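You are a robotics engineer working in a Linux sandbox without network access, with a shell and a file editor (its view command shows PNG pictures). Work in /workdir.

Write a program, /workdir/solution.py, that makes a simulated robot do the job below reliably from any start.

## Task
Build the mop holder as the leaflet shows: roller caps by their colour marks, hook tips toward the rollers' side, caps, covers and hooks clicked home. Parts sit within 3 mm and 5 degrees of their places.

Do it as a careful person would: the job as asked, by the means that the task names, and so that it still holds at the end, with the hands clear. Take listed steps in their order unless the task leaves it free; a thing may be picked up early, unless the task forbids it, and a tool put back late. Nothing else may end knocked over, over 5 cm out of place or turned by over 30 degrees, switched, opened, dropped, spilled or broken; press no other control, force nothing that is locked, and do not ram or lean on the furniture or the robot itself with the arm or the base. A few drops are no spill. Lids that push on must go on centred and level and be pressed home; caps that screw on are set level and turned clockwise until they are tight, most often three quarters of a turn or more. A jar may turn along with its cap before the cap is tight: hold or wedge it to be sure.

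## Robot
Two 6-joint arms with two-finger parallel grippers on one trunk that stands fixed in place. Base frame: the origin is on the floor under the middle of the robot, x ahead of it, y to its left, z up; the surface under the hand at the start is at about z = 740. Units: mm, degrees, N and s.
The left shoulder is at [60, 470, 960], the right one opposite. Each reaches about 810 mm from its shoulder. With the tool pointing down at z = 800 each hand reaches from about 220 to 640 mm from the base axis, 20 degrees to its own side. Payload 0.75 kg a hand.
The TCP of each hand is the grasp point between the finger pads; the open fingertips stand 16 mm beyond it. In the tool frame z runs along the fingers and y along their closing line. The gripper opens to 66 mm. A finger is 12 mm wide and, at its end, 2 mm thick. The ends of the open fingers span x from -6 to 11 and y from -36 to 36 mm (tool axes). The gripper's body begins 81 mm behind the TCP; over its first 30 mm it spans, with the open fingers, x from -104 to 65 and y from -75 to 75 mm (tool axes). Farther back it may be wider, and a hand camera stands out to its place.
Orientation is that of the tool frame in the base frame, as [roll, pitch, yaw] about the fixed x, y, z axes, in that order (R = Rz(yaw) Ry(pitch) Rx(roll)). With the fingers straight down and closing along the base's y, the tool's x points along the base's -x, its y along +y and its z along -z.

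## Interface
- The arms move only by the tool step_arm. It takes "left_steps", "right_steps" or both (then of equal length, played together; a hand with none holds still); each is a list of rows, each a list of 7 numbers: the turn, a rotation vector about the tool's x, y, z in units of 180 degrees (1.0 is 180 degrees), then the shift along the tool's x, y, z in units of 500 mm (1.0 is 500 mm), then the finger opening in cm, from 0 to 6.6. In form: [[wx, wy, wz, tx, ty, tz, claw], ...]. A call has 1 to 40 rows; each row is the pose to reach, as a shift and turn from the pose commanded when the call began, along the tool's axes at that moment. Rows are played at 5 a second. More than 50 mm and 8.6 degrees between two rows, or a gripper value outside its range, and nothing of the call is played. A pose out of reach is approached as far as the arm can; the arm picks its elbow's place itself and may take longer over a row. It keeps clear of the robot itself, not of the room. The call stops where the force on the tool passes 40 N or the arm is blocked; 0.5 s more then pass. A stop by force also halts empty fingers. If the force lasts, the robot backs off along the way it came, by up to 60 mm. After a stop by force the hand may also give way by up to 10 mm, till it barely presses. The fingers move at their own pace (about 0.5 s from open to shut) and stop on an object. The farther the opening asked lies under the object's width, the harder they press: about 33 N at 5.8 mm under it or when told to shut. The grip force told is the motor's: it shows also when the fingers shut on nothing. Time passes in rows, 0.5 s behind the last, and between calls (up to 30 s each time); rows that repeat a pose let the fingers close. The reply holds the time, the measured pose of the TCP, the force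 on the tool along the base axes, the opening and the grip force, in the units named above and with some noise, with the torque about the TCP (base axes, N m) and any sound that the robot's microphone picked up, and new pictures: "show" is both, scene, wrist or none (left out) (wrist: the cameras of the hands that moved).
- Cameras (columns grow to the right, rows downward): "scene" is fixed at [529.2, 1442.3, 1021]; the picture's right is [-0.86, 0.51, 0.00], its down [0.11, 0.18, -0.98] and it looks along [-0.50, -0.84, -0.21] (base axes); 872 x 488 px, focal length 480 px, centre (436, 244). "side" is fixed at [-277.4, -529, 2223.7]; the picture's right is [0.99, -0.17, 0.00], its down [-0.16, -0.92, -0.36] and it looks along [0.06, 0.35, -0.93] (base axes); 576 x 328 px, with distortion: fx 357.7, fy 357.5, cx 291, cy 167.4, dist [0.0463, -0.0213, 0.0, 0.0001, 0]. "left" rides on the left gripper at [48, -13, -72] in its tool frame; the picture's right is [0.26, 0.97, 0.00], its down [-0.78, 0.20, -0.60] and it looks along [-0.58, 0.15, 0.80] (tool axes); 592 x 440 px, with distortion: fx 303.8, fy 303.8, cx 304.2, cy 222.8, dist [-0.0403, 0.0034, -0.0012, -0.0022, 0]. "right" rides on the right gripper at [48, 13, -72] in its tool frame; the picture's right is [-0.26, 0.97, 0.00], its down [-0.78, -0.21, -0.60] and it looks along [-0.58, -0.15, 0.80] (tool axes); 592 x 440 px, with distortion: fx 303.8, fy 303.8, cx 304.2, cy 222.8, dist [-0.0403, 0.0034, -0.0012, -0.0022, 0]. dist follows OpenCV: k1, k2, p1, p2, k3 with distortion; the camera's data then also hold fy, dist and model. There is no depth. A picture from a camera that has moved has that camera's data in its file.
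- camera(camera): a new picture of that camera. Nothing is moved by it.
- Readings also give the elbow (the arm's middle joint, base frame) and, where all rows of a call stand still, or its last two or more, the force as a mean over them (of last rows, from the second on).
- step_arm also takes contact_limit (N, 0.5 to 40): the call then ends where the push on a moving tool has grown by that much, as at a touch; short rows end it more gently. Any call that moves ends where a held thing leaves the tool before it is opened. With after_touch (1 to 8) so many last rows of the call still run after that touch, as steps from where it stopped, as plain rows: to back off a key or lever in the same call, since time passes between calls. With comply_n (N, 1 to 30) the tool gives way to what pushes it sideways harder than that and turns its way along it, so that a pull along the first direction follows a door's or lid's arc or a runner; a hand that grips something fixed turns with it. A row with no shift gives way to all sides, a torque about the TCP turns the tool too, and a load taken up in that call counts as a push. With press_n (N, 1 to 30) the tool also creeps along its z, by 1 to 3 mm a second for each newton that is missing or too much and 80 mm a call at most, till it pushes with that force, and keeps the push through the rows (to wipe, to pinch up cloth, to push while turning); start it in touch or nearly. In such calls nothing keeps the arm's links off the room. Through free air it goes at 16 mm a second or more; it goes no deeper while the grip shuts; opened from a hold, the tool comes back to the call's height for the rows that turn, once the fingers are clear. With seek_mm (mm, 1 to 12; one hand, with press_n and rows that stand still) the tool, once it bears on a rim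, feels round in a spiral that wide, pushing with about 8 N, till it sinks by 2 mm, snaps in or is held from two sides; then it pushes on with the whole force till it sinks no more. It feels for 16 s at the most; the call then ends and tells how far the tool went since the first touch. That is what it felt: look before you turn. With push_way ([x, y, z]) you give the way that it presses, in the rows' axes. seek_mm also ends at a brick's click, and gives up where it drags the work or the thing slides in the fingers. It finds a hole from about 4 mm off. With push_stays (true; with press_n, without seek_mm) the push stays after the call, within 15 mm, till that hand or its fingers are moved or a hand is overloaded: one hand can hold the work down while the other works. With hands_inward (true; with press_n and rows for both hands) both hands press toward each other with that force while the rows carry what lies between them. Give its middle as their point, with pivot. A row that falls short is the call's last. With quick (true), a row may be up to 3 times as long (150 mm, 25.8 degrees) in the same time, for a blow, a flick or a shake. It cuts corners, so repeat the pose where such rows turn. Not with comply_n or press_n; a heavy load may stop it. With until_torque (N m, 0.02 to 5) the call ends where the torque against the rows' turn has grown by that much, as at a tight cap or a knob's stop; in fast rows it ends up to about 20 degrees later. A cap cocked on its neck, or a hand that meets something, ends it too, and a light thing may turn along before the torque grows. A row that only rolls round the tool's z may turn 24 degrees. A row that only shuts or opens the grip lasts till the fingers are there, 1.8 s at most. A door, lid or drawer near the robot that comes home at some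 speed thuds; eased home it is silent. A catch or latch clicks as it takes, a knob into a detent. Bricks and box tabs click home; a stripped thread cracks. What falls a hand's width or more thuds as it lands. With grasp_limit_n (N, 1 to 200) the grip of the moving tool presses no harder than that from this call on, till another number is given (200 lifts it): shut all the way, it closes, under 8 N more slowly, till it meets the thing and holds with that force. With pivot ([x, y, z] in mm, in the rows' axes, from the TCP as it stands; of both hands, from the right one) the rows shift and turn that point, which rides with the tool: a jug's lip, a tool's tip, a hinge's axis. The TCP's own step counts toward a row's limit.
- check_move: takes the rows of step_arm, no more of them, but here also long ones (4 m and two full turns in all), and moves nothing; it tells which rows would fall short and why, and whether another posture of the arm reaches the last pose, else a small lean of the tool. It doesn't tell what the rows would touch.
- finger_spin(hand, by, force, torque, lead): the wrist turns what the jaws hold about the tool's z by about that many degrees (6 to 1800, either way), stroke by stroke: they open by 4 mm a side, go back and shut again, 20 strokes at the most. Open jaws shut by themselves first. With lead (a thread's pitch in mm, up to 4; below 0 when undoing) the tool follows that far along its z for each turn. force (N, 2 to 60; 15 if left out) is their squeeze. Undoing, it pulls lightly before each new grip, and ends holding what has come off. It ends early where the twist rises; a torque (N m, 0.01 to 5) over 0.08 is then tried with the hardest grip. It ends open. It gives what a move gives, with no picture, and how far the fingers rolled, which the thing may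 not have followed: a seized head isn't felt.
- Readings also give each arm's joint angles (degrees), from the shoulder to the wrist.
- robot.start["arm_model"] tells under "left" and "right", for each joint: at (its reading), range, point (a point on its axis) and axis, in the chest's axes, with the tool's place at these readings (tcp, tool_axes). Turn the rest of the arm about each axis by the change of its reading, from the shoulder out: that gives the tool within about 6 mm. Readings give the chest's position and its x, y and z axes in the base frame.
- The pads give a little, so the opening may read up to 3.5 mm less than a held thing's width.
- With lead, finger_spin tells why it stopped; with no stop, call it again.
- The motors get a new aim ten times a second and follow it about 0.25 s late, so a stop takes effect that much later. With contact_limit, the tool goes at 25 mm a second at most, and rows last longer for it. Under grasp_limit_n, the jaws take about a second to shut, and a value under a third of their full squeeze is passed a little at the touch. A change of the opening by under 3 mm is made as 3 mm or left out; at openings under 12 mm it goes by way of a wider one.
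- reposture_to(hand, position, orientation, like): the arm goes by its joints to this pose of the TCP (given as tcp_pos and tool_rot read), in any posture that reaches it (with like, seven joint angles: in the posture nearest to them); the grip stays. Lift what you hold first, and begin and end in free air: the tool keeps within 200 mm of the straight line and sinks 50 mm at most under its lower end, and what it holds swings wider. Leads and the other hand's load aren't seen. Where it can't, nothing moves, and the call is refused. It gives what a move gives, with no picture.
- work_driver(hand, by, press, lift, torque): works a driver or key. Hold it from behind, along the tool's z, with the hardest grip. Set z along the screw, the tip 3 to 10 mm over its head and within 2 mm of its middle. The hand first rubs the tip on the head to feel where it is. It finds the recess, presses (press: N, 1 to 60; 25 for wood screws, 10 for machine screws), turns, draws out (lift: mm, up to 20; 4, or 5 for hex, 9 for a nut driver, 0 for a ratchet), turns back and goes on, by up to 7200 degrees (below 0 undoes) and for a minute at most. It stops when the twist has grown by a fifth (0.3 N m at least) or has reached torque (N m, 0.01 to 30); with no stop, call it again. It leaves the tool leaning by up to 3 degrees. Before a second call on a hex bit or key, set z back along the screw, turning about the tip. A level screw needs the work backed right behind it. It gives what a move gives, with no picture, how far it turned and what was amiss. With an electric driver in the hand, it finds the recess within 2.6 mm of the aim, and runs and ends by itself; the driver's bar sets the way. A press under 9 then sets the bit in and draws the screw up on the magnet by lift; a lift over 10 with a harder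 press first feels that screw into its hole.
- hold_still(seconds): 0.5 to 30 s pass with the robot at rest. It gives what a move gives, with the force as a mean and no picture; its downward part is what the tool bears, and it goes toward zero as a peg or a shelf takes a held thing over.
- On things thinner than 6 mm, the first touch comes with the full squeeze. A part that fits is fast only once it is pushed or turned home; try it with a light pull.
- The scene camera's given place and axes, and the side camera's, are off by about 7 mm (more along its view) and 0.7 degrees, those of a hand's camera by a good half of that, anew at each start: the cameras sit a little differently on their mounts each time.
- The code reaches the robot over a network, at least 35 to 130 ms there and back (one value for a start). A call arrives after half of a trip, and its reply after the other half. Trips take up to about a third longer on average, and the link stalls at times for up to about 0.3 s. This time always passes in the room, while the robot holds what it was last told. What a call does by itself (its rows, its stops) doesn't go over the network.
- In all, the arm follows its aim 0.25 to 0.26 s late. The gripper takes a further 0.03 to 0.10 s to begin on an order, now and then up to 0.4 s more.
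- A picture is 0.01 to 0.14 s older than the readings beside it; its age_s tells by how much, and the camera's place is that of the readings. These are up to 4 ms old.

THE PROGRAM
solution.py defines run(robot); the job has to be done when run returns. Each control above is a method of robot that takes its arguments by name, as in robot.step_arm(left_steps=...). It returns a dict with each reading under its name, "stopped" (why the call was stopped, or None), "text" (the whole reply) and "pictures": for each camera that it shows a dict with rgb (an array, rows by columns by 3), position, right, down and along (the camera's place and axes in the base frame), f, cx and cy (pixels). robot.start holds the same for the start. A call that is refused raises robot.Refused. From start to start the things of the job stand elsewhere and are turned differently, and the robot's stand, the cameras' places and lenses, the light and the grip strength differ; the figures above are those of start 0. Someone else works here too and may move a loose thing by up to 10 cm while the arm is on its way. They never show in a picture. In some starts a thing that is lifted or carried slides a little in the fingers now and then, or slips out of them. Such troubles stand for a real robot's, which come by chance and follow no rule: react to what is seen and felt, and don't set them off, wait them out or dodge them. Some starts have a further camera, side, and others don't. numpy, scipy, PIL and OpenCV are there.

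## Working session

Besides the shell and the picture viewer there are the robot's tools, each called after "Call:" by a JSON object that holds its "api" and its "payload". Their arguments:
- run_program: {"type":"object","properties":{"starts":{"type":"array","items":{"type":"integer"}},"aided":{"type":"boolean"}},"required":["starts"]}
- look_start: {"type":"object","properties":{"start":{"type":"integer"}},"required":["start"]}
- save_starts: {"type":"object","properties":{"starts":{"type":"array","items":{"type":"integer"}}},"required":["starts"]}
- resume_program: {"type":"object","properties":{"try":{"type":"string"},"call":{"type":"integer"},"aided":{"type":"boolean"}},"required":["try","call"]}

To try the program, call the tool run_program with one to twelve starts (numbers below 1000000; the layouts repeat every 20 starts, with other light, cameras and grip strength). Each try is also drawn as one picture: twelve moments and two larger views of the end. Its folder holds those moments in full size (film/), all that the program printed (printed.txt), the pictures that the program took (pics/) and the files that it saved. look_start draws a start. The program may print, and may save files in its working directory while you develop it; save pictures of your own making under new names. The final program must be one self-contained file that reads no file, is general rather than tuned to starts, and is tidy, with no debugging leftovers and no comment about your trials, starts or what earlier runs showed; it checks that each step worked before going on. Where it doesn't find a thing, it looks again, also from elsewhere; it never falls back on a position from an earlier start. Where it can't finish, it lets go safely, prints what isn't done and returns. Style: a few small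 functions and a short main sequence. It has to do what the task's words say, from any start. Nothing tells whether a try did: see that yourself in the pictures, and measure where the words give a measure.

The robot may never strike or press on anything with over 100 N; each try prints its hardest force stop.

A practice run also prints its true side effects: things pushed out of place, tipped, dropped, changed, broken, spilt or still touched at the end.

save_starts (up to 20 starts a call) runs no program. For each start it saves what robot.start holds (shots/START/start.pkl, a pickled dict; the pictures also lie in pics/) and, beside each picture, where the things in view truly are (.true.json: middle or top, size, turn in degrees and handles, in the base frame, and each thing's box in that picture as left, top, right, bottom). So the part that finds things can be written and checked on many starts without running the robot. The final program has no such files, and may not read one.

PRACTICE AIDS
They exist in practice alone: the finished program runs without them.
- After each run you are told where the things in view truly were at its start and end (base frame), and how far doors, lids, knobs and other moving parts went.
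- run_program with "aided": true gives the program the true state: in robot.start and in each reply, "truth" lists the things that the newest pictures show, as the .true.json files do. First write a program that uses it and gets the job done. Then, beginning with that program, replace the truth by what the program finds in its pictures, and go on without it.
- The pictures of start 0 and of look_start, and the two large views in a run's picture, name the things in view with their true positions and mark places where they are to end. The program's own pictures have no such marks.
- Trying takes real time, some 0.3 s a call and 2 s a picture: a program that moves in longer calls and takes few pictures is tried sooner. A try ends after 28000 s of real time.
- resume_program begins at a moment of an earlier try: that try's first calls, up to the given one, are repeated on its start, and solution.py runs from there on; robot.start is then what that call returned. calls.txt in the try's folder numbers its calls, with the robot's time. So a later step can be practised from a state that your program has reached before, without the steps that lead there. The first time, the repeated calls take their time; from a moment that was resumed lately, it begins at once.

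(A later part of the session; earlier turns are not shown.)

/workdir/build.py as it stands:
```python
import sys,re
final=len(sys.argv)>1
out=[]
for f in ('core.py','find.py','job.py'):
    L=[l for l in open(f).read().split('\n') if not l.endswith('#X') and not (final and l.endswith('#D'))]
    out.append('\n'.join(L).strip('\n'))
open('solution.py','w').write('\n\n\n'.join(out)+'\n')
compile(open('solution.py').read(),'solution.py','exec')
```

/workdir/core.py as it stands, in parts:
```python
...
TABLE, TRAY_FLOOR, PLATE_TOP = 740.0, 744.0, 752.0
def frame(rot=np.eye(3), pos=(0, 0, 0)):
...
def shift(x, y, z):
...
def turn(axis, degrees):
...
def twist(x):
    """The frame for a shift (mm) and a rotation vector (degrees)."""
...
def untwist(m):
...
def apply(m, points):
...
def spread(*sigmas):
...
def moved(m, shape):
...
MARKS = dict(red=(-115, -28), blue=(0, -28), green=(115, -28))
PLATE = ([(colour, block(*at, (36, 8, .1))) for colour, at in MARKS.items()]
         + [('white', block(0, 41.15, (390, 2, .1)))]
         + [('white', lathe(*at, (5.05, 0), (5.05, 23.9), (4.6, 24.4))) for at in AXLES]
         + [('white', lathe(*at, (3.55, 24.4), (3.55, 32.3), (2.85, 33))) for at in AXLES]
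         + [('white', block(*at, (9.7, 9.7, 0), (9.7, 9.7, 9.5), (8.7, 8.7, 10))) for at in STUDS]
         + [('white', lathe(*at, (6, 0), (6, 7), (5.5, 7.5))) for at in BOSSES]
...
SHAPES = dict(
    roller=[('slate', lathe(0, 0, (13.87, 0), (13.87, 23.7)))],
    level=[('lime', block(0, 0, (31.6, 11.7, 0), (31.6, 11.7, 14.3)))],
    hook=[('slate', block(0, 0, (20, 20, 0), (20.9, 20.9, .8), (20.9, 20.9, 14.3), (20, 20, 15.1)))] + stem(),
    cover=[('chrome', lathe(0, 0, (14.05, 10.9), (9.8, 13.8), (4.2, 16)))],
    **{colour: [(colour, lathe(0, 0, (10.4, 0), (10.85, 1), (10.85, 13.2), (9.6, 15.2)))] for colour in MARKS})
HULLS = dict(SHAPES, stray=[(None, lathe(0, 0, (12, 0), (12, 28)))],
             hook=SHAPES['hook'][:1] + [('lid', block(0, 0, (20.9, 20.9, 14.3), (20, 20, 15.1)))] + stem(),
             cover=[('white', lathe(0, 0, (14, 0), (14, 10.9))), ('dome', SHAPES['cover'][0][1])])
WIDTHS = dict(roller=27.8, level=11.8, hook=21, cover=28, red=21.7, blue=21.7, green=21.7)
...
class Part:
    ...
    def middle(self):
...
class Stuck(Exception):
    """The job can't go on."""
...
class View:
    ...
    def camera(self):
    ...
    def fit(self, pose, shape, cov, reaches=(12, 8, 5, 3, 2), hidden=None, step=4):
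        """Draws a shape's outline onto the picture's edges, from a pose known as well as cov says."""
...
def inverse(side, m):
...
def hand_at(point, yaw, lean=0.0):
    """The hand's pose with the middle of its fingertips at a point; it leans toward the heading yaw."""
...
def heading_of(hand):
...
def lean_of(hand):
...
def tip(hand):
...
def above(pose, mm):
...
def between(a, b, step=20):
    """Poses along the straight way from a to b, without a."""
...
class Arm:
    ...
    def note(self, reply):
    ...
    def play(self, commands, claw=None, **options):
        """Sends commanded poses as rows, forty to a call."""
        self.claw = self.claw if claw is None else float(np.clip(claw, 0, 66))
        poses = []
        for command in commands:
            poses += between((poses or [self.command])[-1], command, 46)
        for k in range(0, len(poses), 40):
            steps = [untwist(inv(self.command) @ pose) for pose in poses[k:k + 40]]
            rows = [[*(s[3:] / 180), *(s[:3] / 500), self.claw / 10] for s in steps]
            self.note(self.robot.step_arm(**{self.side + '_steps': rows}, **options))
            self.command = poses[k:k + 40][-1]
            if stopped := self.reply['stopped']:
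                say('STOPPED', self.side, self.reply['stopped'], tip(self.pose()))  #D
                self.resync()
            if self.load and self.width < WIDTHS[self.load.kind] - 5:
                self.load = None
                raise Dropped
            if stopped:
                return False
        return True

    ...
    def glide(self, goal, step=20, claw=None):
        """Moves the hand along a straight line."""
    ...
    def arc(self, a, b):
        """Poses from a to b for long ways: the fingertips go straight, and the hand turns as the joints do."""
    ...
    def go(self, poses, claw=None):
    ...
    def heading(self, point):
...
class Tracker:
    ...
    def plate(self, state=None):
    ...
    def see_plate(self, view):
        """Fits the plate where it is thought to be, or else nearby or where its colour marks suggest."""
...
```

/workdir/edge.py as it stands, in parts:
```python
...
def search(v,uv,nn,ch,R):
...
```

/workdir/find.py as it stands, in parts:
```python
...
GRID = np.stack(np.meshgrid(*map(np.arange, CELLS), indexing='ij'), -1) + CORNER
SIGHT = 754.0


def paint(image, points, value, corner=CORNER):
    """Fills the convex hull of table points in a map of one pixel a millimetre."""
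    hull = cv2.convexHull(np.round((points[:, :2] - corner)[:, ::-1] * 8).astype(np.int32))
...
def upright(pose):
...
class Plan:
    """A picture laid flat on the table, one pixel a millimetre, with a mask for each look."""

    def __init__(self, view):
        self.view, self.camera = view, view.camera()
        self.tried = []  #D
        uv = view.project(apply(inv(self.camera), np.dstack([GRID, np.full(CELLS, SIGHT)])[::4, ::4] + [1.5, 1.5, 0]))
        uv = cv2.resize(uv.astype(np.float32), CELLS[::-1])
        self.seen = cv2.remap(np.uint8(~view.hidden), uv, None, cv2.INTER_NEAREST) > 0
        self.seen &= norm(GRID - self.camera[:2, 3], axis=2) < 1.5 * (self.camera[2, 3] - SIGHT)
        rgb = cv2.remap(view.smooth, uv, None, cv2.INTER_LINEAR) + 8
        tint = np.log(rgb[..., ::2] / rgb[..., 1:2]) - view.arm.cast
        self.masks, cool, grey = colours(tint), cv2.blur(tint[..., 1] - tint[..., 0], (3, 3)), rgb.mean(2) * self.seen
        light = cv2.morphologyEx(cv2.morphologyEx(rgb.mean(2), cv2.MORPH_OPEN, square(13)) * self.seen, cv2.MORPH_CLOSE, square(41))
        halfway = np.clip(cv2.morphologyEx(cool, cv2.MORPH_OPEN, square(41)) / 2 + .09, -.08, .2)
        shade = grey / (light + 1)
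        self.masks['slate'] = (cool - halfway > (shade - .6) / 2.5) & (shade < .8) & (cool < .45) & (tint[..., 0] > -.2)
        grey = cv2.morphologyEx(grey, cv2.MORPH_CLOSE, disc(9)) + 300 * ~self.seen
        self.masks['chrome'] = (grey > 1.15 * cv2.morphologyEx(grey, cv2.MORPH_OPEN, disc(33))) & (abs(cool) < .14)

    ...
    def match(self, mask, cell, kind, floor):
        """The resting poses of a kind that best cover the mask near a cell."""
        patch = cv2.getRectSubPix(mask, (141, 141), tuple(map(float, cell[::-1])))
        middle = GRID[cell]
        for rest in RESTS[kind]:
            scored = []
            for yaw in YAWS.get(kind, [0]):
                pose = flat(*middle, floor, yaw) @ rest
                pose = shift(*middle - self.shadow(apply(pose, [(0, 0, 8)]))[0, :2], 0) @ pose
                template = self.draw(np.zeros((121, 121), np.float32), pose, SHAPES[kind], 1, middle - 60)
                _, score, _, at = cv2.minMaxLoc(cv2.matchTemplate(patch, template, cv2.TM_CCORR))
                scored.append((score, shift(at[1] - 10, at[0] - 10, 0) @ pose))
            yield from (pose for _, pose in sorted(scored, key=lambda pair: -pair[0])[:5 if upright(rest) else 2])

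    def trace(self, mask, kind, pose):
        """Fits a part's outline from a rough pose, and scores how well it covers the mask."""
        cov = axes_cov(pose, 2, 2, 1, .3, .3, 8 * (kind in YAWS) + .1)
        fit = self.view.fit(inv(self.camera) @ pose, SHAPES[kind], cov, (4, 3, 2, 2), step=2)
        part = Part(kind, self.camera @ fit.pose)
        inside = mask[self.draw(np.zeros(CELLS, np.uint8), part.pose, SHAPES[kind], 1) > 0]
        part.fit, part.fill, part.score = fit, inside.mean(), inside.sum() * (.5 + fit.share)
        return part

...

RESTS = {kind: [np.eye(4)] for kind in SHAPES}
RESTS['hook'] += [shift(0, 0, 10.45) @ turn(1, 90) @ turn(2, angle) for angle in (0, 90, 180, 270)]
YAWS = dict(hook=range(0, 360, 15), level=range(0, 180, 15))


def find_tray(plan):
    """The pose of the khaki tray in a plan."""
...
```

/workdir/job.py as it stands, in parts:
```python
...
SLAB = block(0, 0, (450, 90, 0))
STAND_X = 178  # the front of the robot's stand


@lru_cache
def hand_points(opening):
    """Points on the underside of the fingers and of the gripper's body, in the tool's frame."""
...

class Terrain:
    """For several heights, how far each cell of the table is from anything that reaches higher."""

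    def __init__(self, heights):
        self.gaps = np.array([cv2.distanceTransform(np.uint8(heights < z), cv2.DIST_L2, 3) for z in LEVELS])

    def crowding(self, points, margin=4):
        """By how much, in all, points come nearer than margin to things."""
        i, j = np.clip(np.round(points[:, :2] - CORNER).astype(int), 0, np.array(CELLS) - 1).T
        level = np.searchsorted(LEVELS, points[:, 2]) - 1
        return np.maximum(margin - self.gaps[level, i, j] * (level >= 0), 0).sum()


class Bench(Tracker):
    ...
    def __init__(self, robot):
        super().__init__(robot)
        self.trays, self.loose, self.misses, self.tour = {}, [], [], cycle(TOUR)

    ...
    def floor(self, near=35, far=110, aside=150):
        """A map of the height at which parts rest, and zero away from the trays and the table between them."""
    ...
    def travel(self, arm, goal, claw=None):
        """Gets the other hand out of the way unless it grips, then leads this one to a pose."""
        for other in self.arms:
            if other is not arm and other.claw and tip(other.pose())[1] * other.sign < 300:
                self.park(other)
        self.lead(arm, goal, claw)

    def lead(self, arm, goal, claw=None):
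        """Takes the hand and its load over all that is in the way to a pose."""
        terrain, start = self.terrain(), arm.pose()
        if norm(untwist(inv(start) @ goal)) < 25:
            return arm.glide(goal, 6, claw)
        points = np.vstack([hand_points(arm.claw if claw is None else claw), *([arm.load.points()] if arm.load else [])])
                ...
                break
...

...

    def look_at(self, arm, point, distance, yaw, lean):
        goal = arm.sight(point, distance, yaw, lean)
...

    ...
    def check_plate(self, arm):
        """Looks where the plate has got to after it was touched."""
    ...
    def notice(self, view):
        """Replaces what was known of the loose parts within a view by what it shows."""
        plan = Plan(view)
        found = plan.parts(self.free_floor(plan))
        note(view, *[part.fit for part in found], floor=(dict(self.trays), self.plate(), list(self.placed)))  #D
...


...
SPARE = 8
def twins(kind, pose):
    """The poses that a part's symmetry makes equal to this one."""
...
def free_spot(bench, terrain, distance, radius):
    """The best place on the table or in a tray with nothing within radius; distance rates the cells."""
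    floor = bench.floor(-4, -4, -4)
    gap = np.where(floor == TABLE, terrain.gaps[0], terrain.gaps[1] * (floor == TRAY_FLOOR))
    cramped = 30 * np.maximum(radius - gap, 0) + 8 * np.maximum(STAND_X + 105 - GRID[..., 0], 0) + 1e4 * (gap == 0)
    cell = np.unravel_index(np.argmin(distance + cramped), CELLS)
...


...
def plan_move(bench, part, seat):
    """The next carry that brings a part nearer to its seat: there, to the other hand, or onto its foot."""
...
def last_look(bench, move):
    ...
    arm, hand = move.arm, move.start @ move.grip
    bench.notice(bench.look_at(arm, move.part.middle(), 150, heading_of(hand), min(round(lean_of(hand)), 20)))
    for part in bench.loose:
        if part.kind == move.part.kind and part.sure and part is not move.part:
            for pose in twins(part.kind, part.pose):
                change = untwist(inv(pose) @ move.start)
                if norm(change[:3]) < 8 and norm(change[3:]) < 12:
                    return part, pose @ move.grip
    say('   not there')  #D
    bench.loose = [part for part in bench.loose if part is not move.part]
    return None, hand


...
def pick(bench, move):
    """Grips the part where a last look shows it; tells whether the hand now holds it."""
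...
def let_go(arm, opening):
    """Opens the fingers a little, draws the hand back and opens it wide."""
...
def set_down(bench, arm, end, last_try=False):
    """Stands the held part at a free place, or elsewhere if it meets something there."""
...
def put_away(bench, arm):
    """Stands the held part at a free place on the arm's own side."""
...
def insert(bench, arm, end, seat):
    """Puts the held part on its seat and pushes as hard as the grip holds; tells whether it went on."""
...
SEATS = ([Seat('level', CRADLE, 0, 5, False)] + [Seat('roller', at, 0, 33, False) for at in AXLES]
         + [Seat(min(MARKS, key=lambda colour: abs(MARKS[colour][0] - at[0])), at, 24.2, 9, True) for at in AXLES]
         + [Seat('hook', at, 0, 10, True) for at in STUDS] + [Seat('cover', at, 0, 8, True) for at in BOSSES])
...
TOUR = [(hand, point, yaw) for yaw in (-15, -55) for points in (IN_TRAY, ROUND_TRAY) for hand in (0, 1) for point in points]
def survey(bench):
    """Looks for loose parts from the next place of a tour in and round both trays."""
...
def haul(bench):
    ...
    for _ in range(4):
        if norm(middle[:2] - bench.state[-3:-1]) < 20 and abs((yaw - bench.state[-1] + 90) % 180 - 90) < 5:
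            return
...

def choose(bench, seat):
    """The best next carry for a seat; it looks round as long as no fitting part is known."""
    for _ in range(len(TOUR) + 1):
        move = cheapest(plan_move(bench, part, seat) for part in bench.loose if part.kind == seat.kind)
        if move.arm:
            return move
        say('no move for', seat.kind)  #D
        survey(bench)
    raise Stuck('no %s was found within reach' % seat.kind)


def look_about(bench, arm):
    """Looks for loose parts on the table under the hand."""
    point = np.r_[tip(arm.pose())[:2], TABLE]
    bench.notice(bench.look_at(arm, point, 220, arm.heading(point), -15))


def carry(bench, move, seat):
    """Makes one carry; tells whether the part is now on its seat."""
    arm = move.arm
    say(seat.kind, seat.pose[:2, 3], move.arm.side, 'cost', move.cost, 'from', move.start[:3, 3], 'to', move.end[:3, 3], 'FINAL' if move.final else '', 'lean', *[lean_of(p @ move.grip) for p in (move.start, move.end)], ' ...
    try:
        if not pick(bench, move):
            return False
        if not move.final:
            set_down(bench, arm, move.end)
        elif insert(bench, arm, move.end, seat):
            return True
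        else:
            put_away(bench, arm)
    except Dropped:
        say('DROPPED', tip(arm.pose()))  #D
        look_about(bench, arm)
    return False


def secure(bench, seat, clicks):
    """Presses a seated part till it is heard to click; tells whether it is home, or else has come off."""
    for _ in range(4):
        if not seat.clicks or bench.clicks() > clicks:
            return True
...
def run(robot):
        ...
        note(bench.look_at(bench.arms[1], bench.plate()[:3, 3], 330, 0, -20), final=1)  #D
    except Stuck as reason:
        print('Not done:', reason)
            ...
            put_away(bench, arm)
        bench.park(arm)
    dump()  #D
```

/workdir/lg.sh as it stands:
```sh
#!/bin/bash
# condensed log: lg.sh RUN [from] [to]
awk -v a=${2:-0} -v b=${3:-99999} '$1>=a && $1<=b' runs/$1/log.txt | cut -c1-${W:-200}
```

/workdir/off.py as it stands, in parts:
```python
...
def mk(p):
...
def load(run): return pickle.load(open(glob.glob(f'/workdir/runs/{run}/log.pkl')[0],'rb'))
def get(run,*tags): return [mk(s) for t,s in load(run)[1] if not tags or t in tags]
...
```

```bash
cd /workdir && cat > /tmp/lagq.py <<'E'
import pickle,sys,glob
sys.path.insert(0,'/workdir')
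from core import *
np.set_printoptions(precision=1,suppress=True,linewidth=200)
def lags(d):
    log=pickle.load(open(d+'/log.pkl','rb'))[0]
    cmd={}
    for i,(n,kw,r) in enumerate(log):
        if n=='reposture_to':
            s=kw['hand']; cmd[s]=frame(Rotation.from_euler('xyz',kw['orientation'],degrees=True).as_matrix(),kw['position'])
        elif n=='step_arm':
            s='left' if 'left_steps' in kw else 'right'; row=np.array(kw[s+'_steps'][-1])
            cmd[s]=cmd[s]@twist(np.r_[row[3:6]*500,row[:3]*180])
            read=frame(Rotation.from_euler('xyz',r[s+'_tool_rot'],degrees=True).as_matrix(),r[s+'_tcp_pos'])
            yield i+1,s,len(kw[s+'_steps']),inverse(s,read)-inverse(s,cmd[s]),r[s+'_force']
if __name__=='__main__':
    for i,s,n,l,f in lags('runs/'+sys.argv[1]):
        if int(sys.argv[2])<=i<=int(sys.argv[3]) and s==sys.argv[4] and n>=int(sys.argv[5]): print(i,s,n,l,f)
E
python3 /tmp/lagq.py 029_start127 0 230 right 4; python3 - <<'E'
import pickle
log=pickle.load(open('/workdir/runs/029_start127/log.pkl','rb'))[0]
for i in (38,39,50): print(i,len(log[i-1][1]['right_steps']),log[i-1][2]['text'].split('\n')[-1])
E
```

```text
5 right 14 [ 0.1  2.7  0.5 -0.  -0.1 -0. ] [8.2, 10.4, 0.5]
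7 right 11 [-0.   0.4  0.3 -0.  -0.   0.3] [-0.1, -0.6, 1.6]
9 right 16 [ 0.   0.1  0.4  0.1  0.1 -0. ] [-0.1, 2.0, 2.4]
11 right 13 [-0.2  0.2  0.2  0.3  0.1 -0.1] [0.9, -0.4, 1.6]
14 right 7 [-0.   2.9  1.1 -0.  -0.6  0.1] [1.0, 0.7, -3.3]
15 right 12 [ 0.7  1.6  0.2 -0.3 -0.3  0.6] [4.7, 1.5, -0.1]
27 right 9 [-0.   0.   1.2 -0.2 -0.6  0.1] [-5.9, -3.0, -3.2]
35 right 32 [ -0.   10.  -34.3   0.1  29.9  -0.4] [-3.9, -2.4, -3.2]
38 right 17 [ -0.3   3.  -34.3  -0.3  34.8  -0.7] [6.4, 4.7, 3.2]
39 right 4 [ -0.4  10.2 -12.1  -0.3   7.8  -0.6] [-0.6, -0.1, -1.6]
50 right 7 [-0.3  5.8  3.3 -0.3 -4.4  0.1] [0.6, 0.4, -0.2]
53 right 12 [ 0.7  8.5  0.7 -1.8 -4.8  1.9] [5.3, 2.1, -1.5]
62 right 18 [-0.7  7.1 -2.9 -0.1 -0.6 -0.4] [1.8, 0.3, 2.4]
64 right 4 [-0.9  7.6 -3.7 -0.1 -0.  -0.4] [2.8, 1.3, 9.6]
92 right 7 [-0.8  8.9 -1.   0.3 -2.8 -0.7] [3.3, 3.0, -2.5]
95 right 10 [-0.8  8.1  1.3  0.1 -3.5 -0.6] [-0.5, 0.7, -3.6]
96 right 11 [ 0.7  8.3  1.  -1.6 -5.   1.8] [4.7, 1.7, -1.2]
103 right 17 [-0.8  6.4 -1.1  0.5 -1.9 -0.7] [1.1, 0.9, 1.6]
117 right 7 [-0.7  8.6 -0.6  0.5 -2.9 -0.9] [3.7, 3.2, -3.6]
120 right 10 [-0.8  7.6  1.4  0.3 -3.3 -0.7] [0.5, -0.3, -2.8]
121 right 11 [ 0.2  8.3  0.6 -1.5 -4.6  1.4] [5.0, 1.8, -1.9]
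131 right 8 [-0.4  5.8  0.8 -0.8 -3.2  0.4] [-6.0, -4.3, -0.9]
133 right 6 [-0.   5.6  0.5 -0.7 -2.3  0.3] [-8.1, -3.8, 0.3]
135 right 6 [ 0.4  7.6  0.1 -1.2 -2.5  0.6] [4.6, 1.3, -1.8]
137 right 6 [-0.1  7.5  0.3 -1.2 -3.   0.5] [7.3, 1.1, -1.1]
139 right 17 [-0.2  6.7 -2.  -1.4 -1.2  0.7] [1.0, 0.4, 1.9]
141 right 10 [-0.3  7.9  1.1 -1.1 -3.3  0.4] [-0.2, 0.2, -2.9]
142 right 10 [ 0.6  8.   0.8 -1.6 -4.9  1.8] [5.3, 1.9, -1.4]
159 right 11 [-0.7  6.  -0.2 -0.4 -2.1 -0.8] [-7.0, -7.8, -0.7]
161 right 6 [-1.2  5.3  1.2  1.1 -2.4 -0.8] [-1.4, -3.7, 0.5]
163 right 6 [-0.6  5.7 -0.1  0.9 -1.6 -0.2] [-3.3, -4.7, 1.9]
165 right 7 [-0.3  6.3 -0.6 -0.4 -2.1 -0. ] [-4.2, -3.4, 0.0]
167 right 6 [-0.   8.3 -0.3 -0.6 -1.8  0.5] [5.7, 3.7, -2.2]
169 right 9 [-0.2  6.6 -2.2 -1.2 -1.1  0.3] [1.3, 1.4, 2.8]
171 right 4 [-0.2  7.  -2.5 -1.2 -0.6  0.7] [-7.2, -3.4, 1.3]
180 right 4 [-0.3  9.6 -2.3 -1.2 -1.3  0.3] [0.0, -1.2, -2.8]
181 right 18 [-0.9  4.3 -3.2  0.5  0.1 -0.3] [-5.8, -8.6, 29.5]
192 right 18 [-0.8  3.1 -5.9  0.  -0.  -0.4] [-4.3, -5.3, -0.4]
194 right 18 [ 0.   2.4  0.7  0.1 -0.  -0.1] [2.1, 2.3, -3.2]
195 right 18 [ 0.   2.3  0.9  0.1 -0.3 -0.1] [5.9, 6.9, -1.7]
196 right 18 [ 0.   2.2  0.7 -0.  -0.1  0.1] [4.2, 3.3, -1.5]
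202 right 5 [ 0.2  0.3  0.6  0.1  0.  -0. ] [-2.9, -1.8, 1.7]
217 right 18 [ 0.1  0.3 -0.   0.1  0.5 -0.1] [-5.7, -6.9, 5.5]
218 right 18 [ 0.   0.2  0.2 -0.1 -0.   0.2] [-4.5, -5.1, 5.6]
219 right 18 [-0.1  0.4 -0.1  0.3  0.5 -0.2] [3.1, 3.2, 11.7]
220 right 18 [-0.1  0.3  0.1  0.4  0.8 -0.1] [-2.6, -1.7, 6.1]
221 right 4 [-0.   3.2  0.1  0.2  0.4 -0.1] [2.7, 3.7, -3.0]
38 17 stops so far: 1
39 4 stops so far: 1
50 7 stops so far: 1
```

```bash
cd /workdir && cat > /tmp/seated.py <<'E'
import sys,glob,re
sys.path.insert(0,'/workdir')
from job import *
from off import mk,load
def share(v,plate,placed,seat):
    pose=plate@seat.pose
    others=[(None,p) for _,p in moved(inv(seat.pose),PLATE+placed)]
    f=v.fit(pose@shift(0,0,.5),others+HULLS[seat.kind],spread(.5,.5,1.5,.3,.3,.5),(4,3,2),step=3)
    return f
res={}
for d in sorted(glob.glob('/workdir/runs/029_*')):
    run=d.split('/')[-1]
    if run.endswith('116'): continue
    shots=[(k,p) for k,p in load(run)[1] if 'plate' in p]
    keys=[int(l.split()[0]) for l in open(d+'/log.txt') if 'RESULT' in l]
    out=[]
    for n,key in enumerate(keys):
        k,p=[(k,p) for k,p in shots if k<=key][-1]
        v=mk(p); plate,placed=p['plate']
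        f=v.fit(inv(p['cam'])@plate,PLATE+placed,spread(3,3,2,.5,.5,.8),(8,5,3,2,2))
        g=share(v,f.pose,placed,SEATS[n]); res.setdefault(SEATS[n].kind,[[],[]])[0].append((g.share,g.hits,run[-3:],k))
        for s in SEATS[n+1:]:
            if s.kind in MARKS and n<6: continue
            g=share(v,f.pose,placed,s)
            if g.share and g.hits/g.share>25: res.setdefault(s.kind,[[],[]])[1].append((g.share,g.hits,run[-3:],k))
for kind,(pos,neg) in res.items():
    print(kind,len(pos),'pos',[('%.2f'%a,b,c,d) for a,b,c,d in sorted(pos)[:5]],'median %.2f'%np.median([p[0] for p in pos]))
    print('   ',len(neg),'neg',[('%.2f'%a,b,c,d) for a,b,c,d in sorted(neg)[::-1][:5]])
E
time python3 /tmp/seated.py 2>&1 | sed 's/np.int64//g'
```

```text
level 11 pos [('1.00', (26), '122', 105), ('1.00', (32), '123', 109), ('1.00', (33), '114', 107), ('1.00', (35), '121', 112), ('1.00', (35), '127', 285)] median 1.00
    0 neg []
roller 66 pos [('0.53', (32), '121', 266), ('0.54', (39), '114', 330), ('0.57', (44), '122', 374), ('0.59', (37), '122', 308), ('0.62', (40), '118', 309)] median 0.78
    41 neg [('0.15', (4), '131', 250), ('0.12', (6), '120', 260), ('0.11', (6), '115', 181), ('0.11', (5), '122', 246), ('0.11', (4), '127', 357)]
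hook 44 pos [('0.42', (43), '123', 816), ('0.49', (54), '118', 852), ('0.49', (57), '121', 639), ('0.50', (51), '122', 800), ('0.50', (53), '123', 766)] median 0.61
    215 neg [('0.38', (23), '127', 285), ('0.36', (10), '117', 626), ('0.33', (17), '118', 587), ('0.31', (11), '120', 229), ('0.30', (18), '123', 555)]
cover 22 pos [('0.80', (66), '121', 866), ('0.81', (79), '114', 1001), ('0.82', (83), '123', 1013), ('0.83', (87), '114', 1057), ('0.86', (79), '117', 1075)] median 0.89
    87 neg [('0.51', (18), '118', 800), ('0.46', (19), '127', 1195), ('0.46', (17), '131', 704), ('0.42', (14), '118', 461), ('0.40', (16), '122', 741)]
red 22 pos [('1.00', (10), '118', 415), ('1.00', (13), '117', 436), ('1.00', (13), '122', 443), ('1.00', (15), '127', 585), ('1.00', (17), '119', 464)] median 1.00
    0 neg []
blue 22 pos [('1.00', (11), '121', 482), ('1.00', (11), '131', 518), ('1.00', (13), '127', 650), ('1.00', (14), '127', 622), ('1.00', (15), '117', 572)] median 1.00
    0 neg []
green 22 pos [('0.00', 0, '117', 626), ('0.00', 0, '119', 612), ('0.00', 0, '120', 597), ('0.00', 0, '122', 581), ('0.93', (28), '131', 551)] median 1.00
    4 neg [('0.19', (5), '115', 579), ('0.04', (1), '127', 683), ('0.02', (1), '115', 398), ('0.02', (1), '118', 379)]
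real	0m33.309s
user	0m32.074s
sys	0m0.195s
```

```bash
cd /workdir && sed -i 's/others+HULLS\[seat.kind\]/SHAPES[seat.kind]/' /tmp/seated.py && python3 /tmp/seated.py 2>&1 | sed 's/np.int64//g'; ./lg.sh 029_start116 370 420 | cut -c1-150
```

```text
level 11 pos [('0.84', (62), '114', 107), ('0.84', (63), '127', 285), ('0.88', (58), '122', 105), ('0.92', (68), '121', 112), ('0.99', (71), '118', 114)] median 1.00
    0 neg []
roller 66 pos [('0.52', (40), '122', 308), ('0.54', (44), '114', 330), ('0.57', (44), '122', 374), ('0.59', (47), '115', 268), ('0.60', (47), '118', 309)] median 0.77
    86 neg [('0.43', (12), '119', 267), ('0.42', (13), '120', 229), ('0.41', (13), '122', 246), ('0.35', (12), '120', 260), ('0.34', (10), '131', 176)]
hook 44 pos [('0.45', (37), '127', 1195), ('0.48', (39), '119', 980), ('0.55', (56), '115', 759), ('0.56', (43), '123', 816), ('0.57', (55), '121', 639)] median 0.67
    185 neg [('0.40', (12), '114', 330), ('0.36', (12), '123', 666), ('0.35', (17), '127', 285), ('0.34', (10), '120', 229), ('0.28', (19), '117', 116)]
cover 22 pos [('0.79', (53), '123', 1013), ('0.84', (59), '114', 1057), ('0.87', (59), '121', 866), ('0.89', (56), '123', 952), ('0.89', (59), '114', 1001)] median 0.94
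    76 neg [('0.77', (20), '118', 800), ('0.69', (22), '121', 298), ('0.65', (17), '121', 667), ('0.62', (16), '131', 704), ('0.62', (16), '115', 105)]
red 22 pos [('1.00', (50), '123', 450), ('1.00', (50), '123', 525), ('1.00', (54), '119', 464), ('1.00', (54), '122', 409), ('1.00', (54), '131', 418)] median 1.00
    0 neg []
blue 22 pos [('0.85', (58), '114', 566), ('0.88', (56), '115', 517), ('1.00', (51), '123', 608), ('1.00', (56), '122', 527), ('1.00', (57), '119', 492)] median 1.00
    12 neg [('0.30', (10), '119', 464), ('0.21', (11), '120', 511), ('0.16', (5), '120', 484), ('0.10', (5), '122', 473), ('0.10', (4), '118', 461)]
green 22 pos [('0.95', (62), '127', 683), ('0.98', (54), '118', 687), ('1.00', (53), '123', 714), ('1.00', (54), '117', 626), ('1.00', (54), '117', 680)] median 1.00
    34 neg [('0.39', (14), '118', 587), ('0.30', (9), '115', 398), ('0.26', (10), '121', 358), ('0.23', (9), '131', 379), ('0.22', (8), '122', 374)]
 372    sees ro(307,0)98/97
 376    pick [-0.6 -0.1 -0.5] excess 0.1 
 379    in hand 58 0.84 0.86 0.64 0.09 [-1.  -0.2  0.1  0.   0.   0. ] 
 379    plate 208 0.89 [388.6 -80.3 -89.5] [-0.1  0.2  0. ]
 382       lower [-1.2 -1.3 34.2] 0.0 [-2.8, -2.5, 1.0]
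 383       lower [ 0.6  0.6 33.2] 0.0 [-0.9, -0.5, 0.7]
 384       lower [-0.7 -0.1 31.6] 0.0 [-3.0, -2.7, 0.5]
 385       lower [-0.4  0.1 31.4] 1.1 [-2.6, -2.7, 1.2]
 386       lower [-0.2  0.2 29.6] 0.6 [-1.8, -1.7, 2.0]
 387       lower [ 0.5  0.5 28.4] 1.0 [-1.2, -1.9, 1.9]
 388       lower [ 1.7  1.1 27.1] 2.7 [-0.1, 0.0, 2.3]
 389       lower [ 0.4  0.2 22.3] 1.0 [-0.1, 0.0, 2.5]
 390 DROPPED [ 401.7 -219.9  782.2]
 393    sees ho_(422,-378)89/96 co(511,-369)75/85 st(401,-197)0/0? st(417,-184)0/0? st(413,-231)0/0?
 393 no move for roller
 396    sees ro(397,44)90/79 ro(398,-5)80/80
 396 roller [140.  12.] right cost 7.7 from [398.2  -5.4 752. ] to [ 401.8 -220.2  752. ] FINAL lean 15.0 15.0 yaw 75.0 120.5
 399    sees ro(398,-6)76/75 ro(398,42)80/79?
 402    pick [-0.5  0.2  0.7] excess -0.3 
 405    in hand 51 0.71 0.77 0.28 0.29 [-0.2 -0.1  0.7 -0.   0.  -0. ] 
 405    plate 225 0.85 [386.8 -95.8 -89.8] [ -1.8 -15.5  -0.3]
 407    in hand 47 0.64 0.76 0.31 0.38 [-0.2  0.1  0.4  0.   0.  -0. ] 
 407    plate 206 0.84 [386.6 -95.7 -89.8] [-0.2  0.1  0. ]
 409       lower [ 0.1 -0.4 35.2] 0.0 [-2.1, -1.1, 0.6]
 410       lower [ 0.2 -0.  34.8] 0.0 [-1.8, -2.3, 1.0]
 411       lower [ 0.8  0.2 34. ] 0.5 [-0.5, -0.6, 2.5]
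 412       lower [-0.3  0.8 33.5] 0.0 [-1.8, -0.3, 0.7]
 413       lower [-0.4 -0.5 33.2] 0.0 [-0.6, -0.3, 1.2]
 414       lower [-0.5 -0.4 33.2] 0.0 [-3.0, -2.4, 0.7]
 415       lower [-0.5 -0.2 33.2] 0.0 [-4.3, -1.8, 0.4]
 416       lower [ 0.3  0.2 33.3] 0.1 [-3.1, -1.4, 0.5]
 417       lower [ 1.8  0.7 33.2] 1.3 [-1.2, 0.2, 1.2]
 418       lower [-0.8  0.  31.7] 1.0 [-2.7, -0.8, 2.0]
 419       lower [-1.3 -0.5 28.9] 0.0 [-1.3, -1.0, 1.4]
 420       lower [-0.2  0.3 26.9] 0.6 [0.6, 0.4, 1.8]
```

```bash
cd /workdir && python3 - <<'E'
import glob,re
for d in sorted(glob.glob('runs/029_*')):
    if d.endswith('116'): continue
    kind=None; L=open(d+'/log.txt').read().split('\n')
    for i,l in enumerate(L):
        m=re.match(r' *\d+ (\w+) \[.*cost',l)
        if m: kind=m[1]; head=l; first=True
        if 'in hand' in l and first:
            first=False
            s=[float(x) for x in re.findall(r' (\d\.\d\d)',l)]
            if s[0]<.75 or max(s[1:])>s[0]+.04:
                out=[]
                for x in L[i+1:]:
                    if 'cost' in x: break
                    if 'lower' in x: last=re.search(r'\[(.*?)\]',x)[1].split()[-1]
                    if 'wiggle' in x: out.append('w')
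                    if 'BLOCKED' in x: out.append('BLOCKED')
                    if 'down' in x: out.append('down')
                    if 'PRESS' in x: out.append('PH'); break
                print(d[-3:],kind,re.search(r'lean (\S+ \S+)',head)[1],l.strip()[:100],'| last',last,' '.join(out))
E
```

```text
114 roller 10.0 10.0 205    in hand 61 0.82 0.90 0.66 0.18 [-0.4 -0.2  0.2 -0.  -0.   0. ] | last -0.9 
114 roller 0.0 0.0 305    in hand 49 0.64 0.68 0.35 0.32 [ 0.2  0.3 -0.2  0.   0.  -0. ] | last -1.5 
114 hook 30.0 30.0 747    in hand 93 0.71 0.75 0.72 0.27 0.54 0.44 0.41 [ 2.1  0.3  1.1  0.  -0.2  0.1] | last 1.7 PH
115 roller 5.0 5.0 116    in hand 62 0.85 0.94 0.61 0.36 [ 0.1  0.   0.1  0.  -0.   0. ] | last -0.8 
115 roller 5.0 5.0 246    in hand 60 0.67 0.81 0.86 0.26 [-2.6 -0.5  3.7 -0.   0.1  0. ] SLID | last -3.6 
115 roller 5.0 5.0 304    in hand 55 0.75 0.82 0.75 0.51 [-0.5 -0.1  0.9 -0.  -0.1  0. ] | last -0.7 w
115 roller 4.9 5.0 370    in hand 56 0.79 0.84 0.74 0.41 [-0.1 -0.1  0.6  0.  -0.1 -0. ] | last -0.3 
115 hook 10.0 10.0 675    in hand 96 0.80 0.86 0.28 0.32 0.67 0.41 0.50 [ 0.2 -0.3  0.1 -0.1 -0.  -0. ] | last 2. 
115 cover 5.0 5.0 916    in hand 82 0.85 0.91 0.88 0.42 [-0.  -0.1  0.2 -0.  -0.2 -0. ] | last -1.4 down
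115 cover 5.0 5.0 941    in hand 53 0.56 0.62 0.29 0.29 [-0.8 -0.2 -0.1 -0.  -0.   0. ] | last 0.9 w
117 roller 20.0 20.0 160    in hand 63 0.88 0.97 0.29 0.27 [ 0.2  0.2  0.3  0.   0.  -0. ] | last -0.8 
117 roller 30.0 30.0 195    in hand 72 0.59 0.86 0.99 0.29 [ 0.1  0.2  3.9  0.   0.1 -0. ] SLID | last -0.4 
117 roller 10.0 10.0 374    in hand 57 0.79 0.92 0.88 0.24 [-0.4 -0.1  0.5  0.  -0.  -0. ] | last -0.4 
117 red 20.0 20.0 445    in hand 49 0.57 1.00 1.00 0.10 [-2.1  0.1  2.6  0.   0.  -0. ] SLID | last -0.5 
117 green 15.0 15.0 636    in hand 47 0.67 1.00 0.08 0.09 [-2.6  0.2  2.6  0.   0.  -0. ] SLID | last -1.5 down
117 hook -30.0 34.0 830    in hand 82 0.25 0.59 0.75 0.80 0.15 0.16 0.51 [ 0.5 -0.5  5.5 -0.   0.   0. ] SLID | last 0.1 down
117 cover 10.0 10.0 997    in hand 79 0.81 0.85 0.88 0.42 [ 0.4 -0.   0.3  0.  -0.3 -0. ] | last -0.3 down
117 cover 10.0 10.0 1021    in hand 87 0.82 0.93 0.51 0.81 [ 0.8 -0.1  0.2 -0.  -0.1  0. ] | last 1.9 
118 roller 0.0 0.0 126    in hand 61 0.85 0.92 0.60 0.28 [-0.5  0.3 -0.1  0.  -0.   0. ] | last -1.1 
118 roller 10.0 10.0 189    in hand 62 0.84 0.91 0.64 0.16 [-0.1  0.2  0.1 -0.   0.  -0. ] | last -1.1 
118 roller 0.1 0.0 285    in hand 55 0.75 0.85 0.65 0.39 [ 1.6 -0.2  0.3  0.  -0.  -0. ] | last -1.1 
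118 blue 15.0 15.0 562    in hand 45 0.90 0.98 1.00 0.84 [ 0.2  0.1  0.6 -0.   0.   0. ] | last 1. 
118 hook -30.0 34.0 863    in hand 78 0.55 0.37 0.17 0.20 0.49 0.40 0.47 [ 0.8  0.1 -1.4  0.  -0.  -0.1] | last -2.5 down
118 cover 5.0 5.0 927    in hand 80 0.81 0.86 0.82 0.44 [-0.6 -0.1 -0.1  0.  -0.3  0. ] | last -0.7 down
119 roller 0.0 0.0 172    in hand 58 0.67 0.87 0.61 0.48 [-0.9  0.5  2.   0.   0.  -0. ] SLID | last -1.6 
119 roller 10.0 10.0 207    in hand 68 0.76 0.87 0.97 0.57 [-1.   0.6  4.3  0.   0.  -0. ] SLID | last -2.3 w
119 roller 0.1 0.0 279    in hand 60 0.71 0.88 0.87 0.45 [-1.   0.5  2.2  0.   0.  -0. ] SLID | last -1. down
119 roller 5.0 5.0 366    in hand 61 0.68 0.86 0.86 0.12 [-2.6 -0.4  1.8 -0.   0.  -0. ] SLID | last -1.7 
119 blue 25.0 25.0 502    in hand 48 0.62 1.00 1.00 0.09 [-1.1  0.3  2.4  0.   0.1 -0. ] SLID | last 0.6 w PH
119 hook -10.1 -10.1 889    in hand 104 0.76 0.81 0.46 0.39 0.57 0.22 0.29 [ 0.6 -0.2 -0.5  0.   0.3 -0.1] | last 2.1 down
120 roller 25.0 25.0 202    in hand 71 0.89 0.96 0.28 0.30 [-0.8  0.3  0.1  0.   0.1  0. ] | last -0.5 w
120 roller 10.0 10.0 400    in hand 69 0.81 0.88 0.83 0.14 [-0.4 -0.2  0.4 -0.  -0.   0. ] | last -0.3 w
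120 cover 4.9 5.0 924    in hand 89 0.80 0.91 0.40 0.44 [-1.1 -0.1  0.4  0.  -0.1  0. ] | last -0.4 down
121 roller -5.0 -5.0 124    in hand 59 0.71 0.87 0.76 0.50 [-1.1  0.2  2.3  0.  -0.   0. ] SLID | last -2.4 w
121 roller 5.1 5.0 205    in hand 60 0.80 0.92 0.67 0.13 [-0.5  0.2  0.   0.  -0.  -0. ] | last -0.5 w
121 roller -10.1 -10.0 306    in hand 61 0.87 0.94 0.90 0.55 [-0.9  0.   0.9 -0.  -0.2 -0. ] | last 0.7 down
121 blue 15.0 15.0 460    in hand 50 0.56 0.88 1.00 1.00 [-1.4  0.3  4.2  0.   0.  -0. ] SLID | last -1.6 
121 green 30.0 30.0 492    in hand 45 0.58 0.59 0.68 0.87 [-1.   0.3  6.   0.   0.  -0. ] SLID | last -0.8 w
121 green 5.0 5.0 533    in hand 49 0.54 1.00 1.00 0.78 [-1.1  0.2  3.2  0.  -0.  -0. ] SLID | last -1.9 down
121 cover 4.9 5.0 803    in hand 79 0.81 0.87 0.45 0.29 [-0.5  0.2  0.2 -0.   0.  -0. ] | last -0.9 
122 roller 0.0 0.0 116    in hand 51 0.76 0.91 0.62 0.39 [ 0.   0.1  0.1  0.  -0.   0. ] | last -0.6 w
122 roller 25.0 25.0 194    in hand 60 0.91 0.96 0.20 0.20 [-0.5  0.3  0.1  0.   0.1 -0. ] | last -1.2 
122 roller 5.0 5.0 256    in hand 53 0.82 0.89 0.83 0.38 [-0.4  0.2  0.6  0.  -0.   0. ] | last -0.7 down
122 roller 4.9 5.0 280    in hand 50 0.77 0.86 0.71 0.12 [-0.4 -0.1  0.5 -0.  -0.   0. ] | last -1.4 
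122 roller 5.1 5.0 345    in hand 53 0.79 0.92 0.77 0.38 [-0.7 -0.1  0.3  0.  -0.  -0. ] | last -1.4 
122 cover 5.1 5.0 864    in hand 74 0.80 0.89 0.36 0.42 [-1.4  0.1  0.   0.  -0.2 -0. ] | last 0.9 down
122 cover 5.0 5.0 886    in hand 55 0.59 0.62 0.34 0.29 [-0.8 -0.  -0.3 -0.  -0.1  0. ] | last 1.3 w
123 roller 5.1 5.0 122    in hand 60 0.85 0.93 0.61 0.19 [-0.5  0.2  0.   0.  -0.  -0. ] | last -1.2 down
123 roller 4.9 5.0 146    in hand 54 0.84 0.89 0.73 0.41 [ 0.2 -0.3  0.1 -0.  -0.   0. ] | last -1.1 
123 roller 25.0 25.0 279    in hand 56 0.78 0.86 0.17 0.17 [-1.3  0.2  0.9  0.   0.2 -0. ] | last -0.5 
123 blue 25.0 25.0 564    in hand 49 0.63 1.00 0.09 0.12 [-1.6 -0.   2.6  0.   0.1  0. ] SLID | last 1.4 w PH
127 roller 5.0 5.0 330    in hand 45 0.65 0.77 0.63 0.14 [-0.3  0.   0.2 -0.  -0.   0. ] | last -0.5 
127 roller 10.0 10.0 366    in hand 62 0.89 0.99 0.55 0.17 [-0.6  0.1  0.1  0.   0.   0. ] | last -1.1 
127 roller 5.0 5.0 468    in hand 57 0.83 0.91 0.60 0.17 [-0.3  0.1 -0.  -0.   0.   0. ] | last -1. down
127 roller 10.0 10.0 491    in hand 58 0.77 0.91 0.25 0.16 [-1.1 -0.2  0.4  0.   0.  -0. ] | last -0.8 w
127 hook 30.0 30.0 1064    in hand 101 0.71 0.68 0.24 0.24 0.36 0.27 0.37 [ 1.4  0.1 -0.8  0.2  0.1 -0.2] | last 1.1 down down
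127 hook 15.0 15.0 1097    in hand 94 0.72 0.52 0.33 0.52 0.18 0.54 0.23 [-2.3 -0.3 -0.2 -0.1  0.1 -0. ] | last 0.9 
131 roller -0.0 0.0 113    in hand 55 0.83 0.88 0.69 0.44 [ 0.4  0.2  0.1 -0.  -0.   0. ] | last -1.1 w
131 roller 5.0 5.0 283    in hand 53 0.79 0.84 0.30 0.26 [-1.5 -0.2  0.3 -0.  -0.  -0. ] | last -1. 
131 roller 5.0 5.0 350    in hand 53 0.77 0.84 0.20 0.20 [-1.5 -0.2 -0.  -0.  -0.   0. ] | last -0.8 
131 cover 5.1 5.0 845    in hand 73 0.78 0.88 0.44 0.43 [-1.3 -0.1 -0.1 -0.  -0.3 -0. ] | last -0.4 down
131 cover 0.0 0.0 908    in hand 84 0.94 1.00 0.77 0.77 [-0.3 -0.   0.3 -0.  -0.1 -0. ] | last 0.8 w
```

```bash
cd /workdir && python3 - <<'E'
import re
def sub(f,a,b):
    s=open(f).read(); assert s.count(a)==1,(f,a,s.count(a)); open(f,'w').write(s.replace(a,b))
# resync when a row fell short
sub('core.py',"""            if stopped := self.reply['stopped']:
                say('STOPPED', self.side, self.reply['stopped'], tip(self.pose()))  #D""",
"""            if stopped := self.reply['stopped'] or 'out of reach' in self.reply['text']:
                say('STOPPED', self.side, self.reply['stopped'], tip(self.pose()))  #D""")
# ways
s=open('job.py').read()
a=s.index("    def lead(self"); b=s.index("    def look_at(self")
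s=s[:a]+s[b:]
s=s.replace("""                self.park(other)
        self.lead(arm, goal, claw)
""","""                park(other)
        lead(arm, goal, claw)
""").replace("bench.park(arm)","park(arm)")
s=s.replace('''class Terrain:''','''def lead(arm, goal, claw=None):
    """Takes the hand and its load to a pose, above all that stands on the table."""
    start = arm.pose()
    if norm(untwist(inv(start) @ goal)) < 25:
        return arm.glide(goal, 6, claw)
    points = np.vstack([hand_points(arm.claw), *([arm.load.points()] if arm.load else [])])
    way = [above(pose, max(CLEAR - apply(pose, points)[:, 2].min(), 0)) for pose in arm.arc(start, goal)]
    if tip(way[0])[2] > tip(start)[2] + 3:
        arm.glide(way[0], 14)
    arm.go(way[1:] + way[-1:] + between(way[-1], goal, 10), claw)


def park(arm):
    lead(arm, hand_at((330, 400 * arm.sign, 900), 0))


class Terrain:''')
s=s.replace("STAND_X = 178  # the front of the robot's stand\n","STAND_X = 178  # the front of the robot's stand\nCLEAR = 806  # a height over the tallest part\n")
open('job.py','w').write(s)
# looks
sub('find.py',"< 1.5 * (self.camera[2, 3] - SIGHT)","< max(1.5 * (self.camera[2, 3] - SIGHT), 190)")
sub('job.py',"""    bench.notice(bench.look_at(arm, move.part.middle(), 150, heading_of(hand), min(round(lean_of(hand)), 20)))
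    for part in bench.loose:
        if part.kind == move.part.kind and part.sure and part is not move.part:
            for pose in twins(part.kind, part.pose):
                change = untwist(inv(pose) @ move.start)
                if norm(change[:3]) < 8 and norm(change[3:]) < 12:
                    return part, pose @ move.grip
    say('   not there')  #D
    bench.loose = [part for part in bench.loose if part is not move.part]
""","""    bench.loose.remove(move.part)
    bench.notice(bench.look_at(arm, move.part.middle(), 150, heading_of(hand), min(round(lean_of(hand)), 20)))
    for part in bench.loose:
        for pose in twins(part.kind, part.pose) if part.kind == move.part.kind else ():
            change = untwist(inv(pose) @ move.start)
            if norm(change[:3]) < 8 and norm(change[3:]) < 12:
                return part, pose @ move.grip
    say('   not there')  #D
""")
# spots
sub('job.py',"floor = bench.floor(-4, -4, -4)","floor = bench.floor(4, -4, -4)")
sub('job.py',"cramped = 30 * np.maximum(radius - gap, 0) +","cramped = 2 * np.maximum(radius - gap, 0) ** 2 +")
sub('job.py',"if norm(middle[:2] - bench.state[-3:-1]) < 20","if norm(middle[:2] - bench.state[-3:-1]) < 14")
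# toppled parts
sub('find.py','''    def __init__(self, view):
        self.view, self.camera = view, view.camera()''','''    def __init__(self, view, toppled=()):
        self.view, self.camera, self.toppled = view, view.camera(), toppled''')
sub('find.py',"""        for rest in RESTS[kind]:
            scored = []
            for yaw in YAWS.get(kind, [0]):""","""        for rest in [np.eye(4)] + LYING.get(kind, []) * (kind in self.toppled):
            scored = []
            for yaw in YAWS.get(kind, [0] if upright(rest) else YAWS['level']):""")
sub('find.py',"8 * (kind in YAWS) + .1)","8 * (kind in YAWS or not upright(pose)) + .1)")
sub('find.py',"""RESTS = {kind: [np.eye(4)] for kind in SHAPES}
RESTS['hook'] += [shift(0, 0, 10.45) @ turn(1, 90) @ turn(2, angle) for angle in (0, 90, 180, 270)]
YAWS = dict(hook=range(0, 360, 15), level=range(0, 180, 15))


""","")
sub('find.py',"SIGHT = 754.0\n","""SIGHT = 754.0
YAWS = dict(hook=range(0, 360, 15), level=range(0, 180, 15))
LYING = {kind: [shift(0, 0, WIDTHS[kind] / 2) @ turn(1, 90)] for kind in ('roller', 'hook', *MARKS)}
LYING['hook'] += [LYING['hook'][0] @ turn(2, angle) for angle in (90, 180, 270)]
""")
sub('job.py',"self.trays, self.loose, self.misses, self.tour = {}, [], [], cycle(TOUR)","self.trays, self.loose, self.misses, self.toppled, self.tour = {}, [], [], {'hook'}, cycle(TOUR)")
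sub('job.py',"        plan = Plan(view)\n","        plan = Plan(view, self.toppled)\n")
s=open('job.py').read()
a=s.index("def choose("); b=s.index("def secure(")
s=s[:a]+'''def choose(bench, seat):
    """The best next carry for a seat, of a part that has fallen on the plate first; it looks round till it has one."""
    for _ in range(len(TOUR) + 1):
        moves = [plan_move(bench, part, seat) for part in bench.loose if part.kind == seat.kind]
        if moves := [move for move in moves if move.arm]:
            return min(moves, key=lambda move: move.cost - 60 * (move.part.points()[:, 2].min() > PLATE_TOP - 3))
        say('no move for', seat.kind)  #D
        survey(bench)
    raise Stuck('no %s was found within reach' % seat.kind)


def seated(bench, arm, seat):
    """Looks from two sides whether a seat holds its part."""
    for turned in (0, 40):
        point = apply(bench.plate() @ seat.pose, (0, 0, 8))
        view = bench.look_at(arm, point, 130, arm.heading(point) + turned * arm.sign, -10)
        if (plate := bench.see_plate(view)) is not None:
            fit = view.fit(inv(view.camera()) @ plate @ seat.pose, SHAPES[seat.kind], spread(.5, .5, 1.5, .3, .3, .5),
                           (4, 3, 2), step=3)
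            say('   SEATED?', fit.hits, '%.2f' % fit.share); note(view, fit)  #D
            if fit.share > .5 and fit.hits > 25:
                return True
    return False


def recover(bench, move, seat):
    """Looks for a part that has slipped from the fingers; tells whether it fell onto its seat."""
    arm, way = move.arm, np.linspace(tip(move.arm.pose()), move.start[:3, 3], 3)
    say('DROPPED', way[0])  #D
    let_go(arm, WIDTHS[seat.kind] + SPARE)
    bench.check_plate(arm)
    if move.final and seated(bench, arm, seat):
        return True
    bench.toppled.add(seat.kind)
    for point in way:
        bench.notice(bench.look_at(arm, np.r_[point[:2], TABLE], 230, arm.heading(point), -15))
    return False


def carry(bench, move, seat):
    """Makes one carry; tells whether the seat now holds a part."""
    say(seat.kind, seat.pose[:2, 3], move.arm.side, 'cost', move.cost, 'from', move.start[:3, 3], 'to', move.end[:3, 3], 'FINAL' if move.final else '', 'lean', *[lean_of(p @ move.grip) for p in (move.start, move.end)], 'yaw', *[heading_of(p @ move.grip) for p in (move.start, move.end)])  #D
    if not pick(bench, move):
        return False
    try:
        if not move.final:
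            set_down(bench, move.arm, move.end)
            return False
        if insert(bench, move.arm, move.end, seat):
            return True
        put_away(bench, move.arm)
        return seated(bench, move.arm, seat)
    except Dropped:
        return recover(bench, move, seat)


'''+s[b:]
s=s.replace("    except Stuck as reason:","    except (Stuck, robot.Refused) as reason:")
open('job.py','w').write(s)
E
python3 build.py; ls shots | head -30; ls shots/3 shots/3/pics; cat /tmp/hk4.py | head -50
```

```text
0
1
10
11
12
13
14
15
16
17
18
19
2
3
4
5
6
7
8
9
shots/3:
pics
start.pkl

shots/3/pics:
000_left.json
000_left.png
000_left.true.json
000_right.json
000_right.png
000_right.true.json
000_scene.json
000_scene.png
000_scene.true.json
000_side.json
000_side.png
000_side.true.json
import sys; sys.path.insert(0,'/workdir')
from off import *
ims=[]
for run in sys.argv[1:]:
    for k,p in load(run)[1]:
        if p.get('kind')=='hook':
            v=mk(p); held=p['held']
            lean=np.degrees(np.arccos(-held[2,2]))
            if lean>40: continue
            res=[]
            for a in (0,90,180,270):
                h=held@turn(2,a); axes=np.kron(np.eye(2),h[:3,:3])
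                f=max((v.fit(inv(p['mount'])@h@shift(0,0,-mm),HULLS['hook'],axes.T@spread(1.2,.4,.6,.3,.4,.3)@axes,(6,4,3,2),step=3) for mm in (0,2.5)),key=lambda f:f.share)
                res.append(f)
            print(run[-3:],k,'lean %2d'%lean,'tip',np.round(held[:3,1]),' '.join('%3d/%.2f'%(f.hits,f.share) for f in res),'BAD' if max(res,key=Fit.merit) is not res[0] else '', 'bad' if max(res,key=lambda f:f.share) is not res[0] else '')
            if len(ims)<12: p['fits']=[(res[0].dbg[0],res[0].dbg[4])]; ims.append(shown(p,1.5,(130,120,430,380)))
save('/workdir/v/a.png',tile(ims,4))
```

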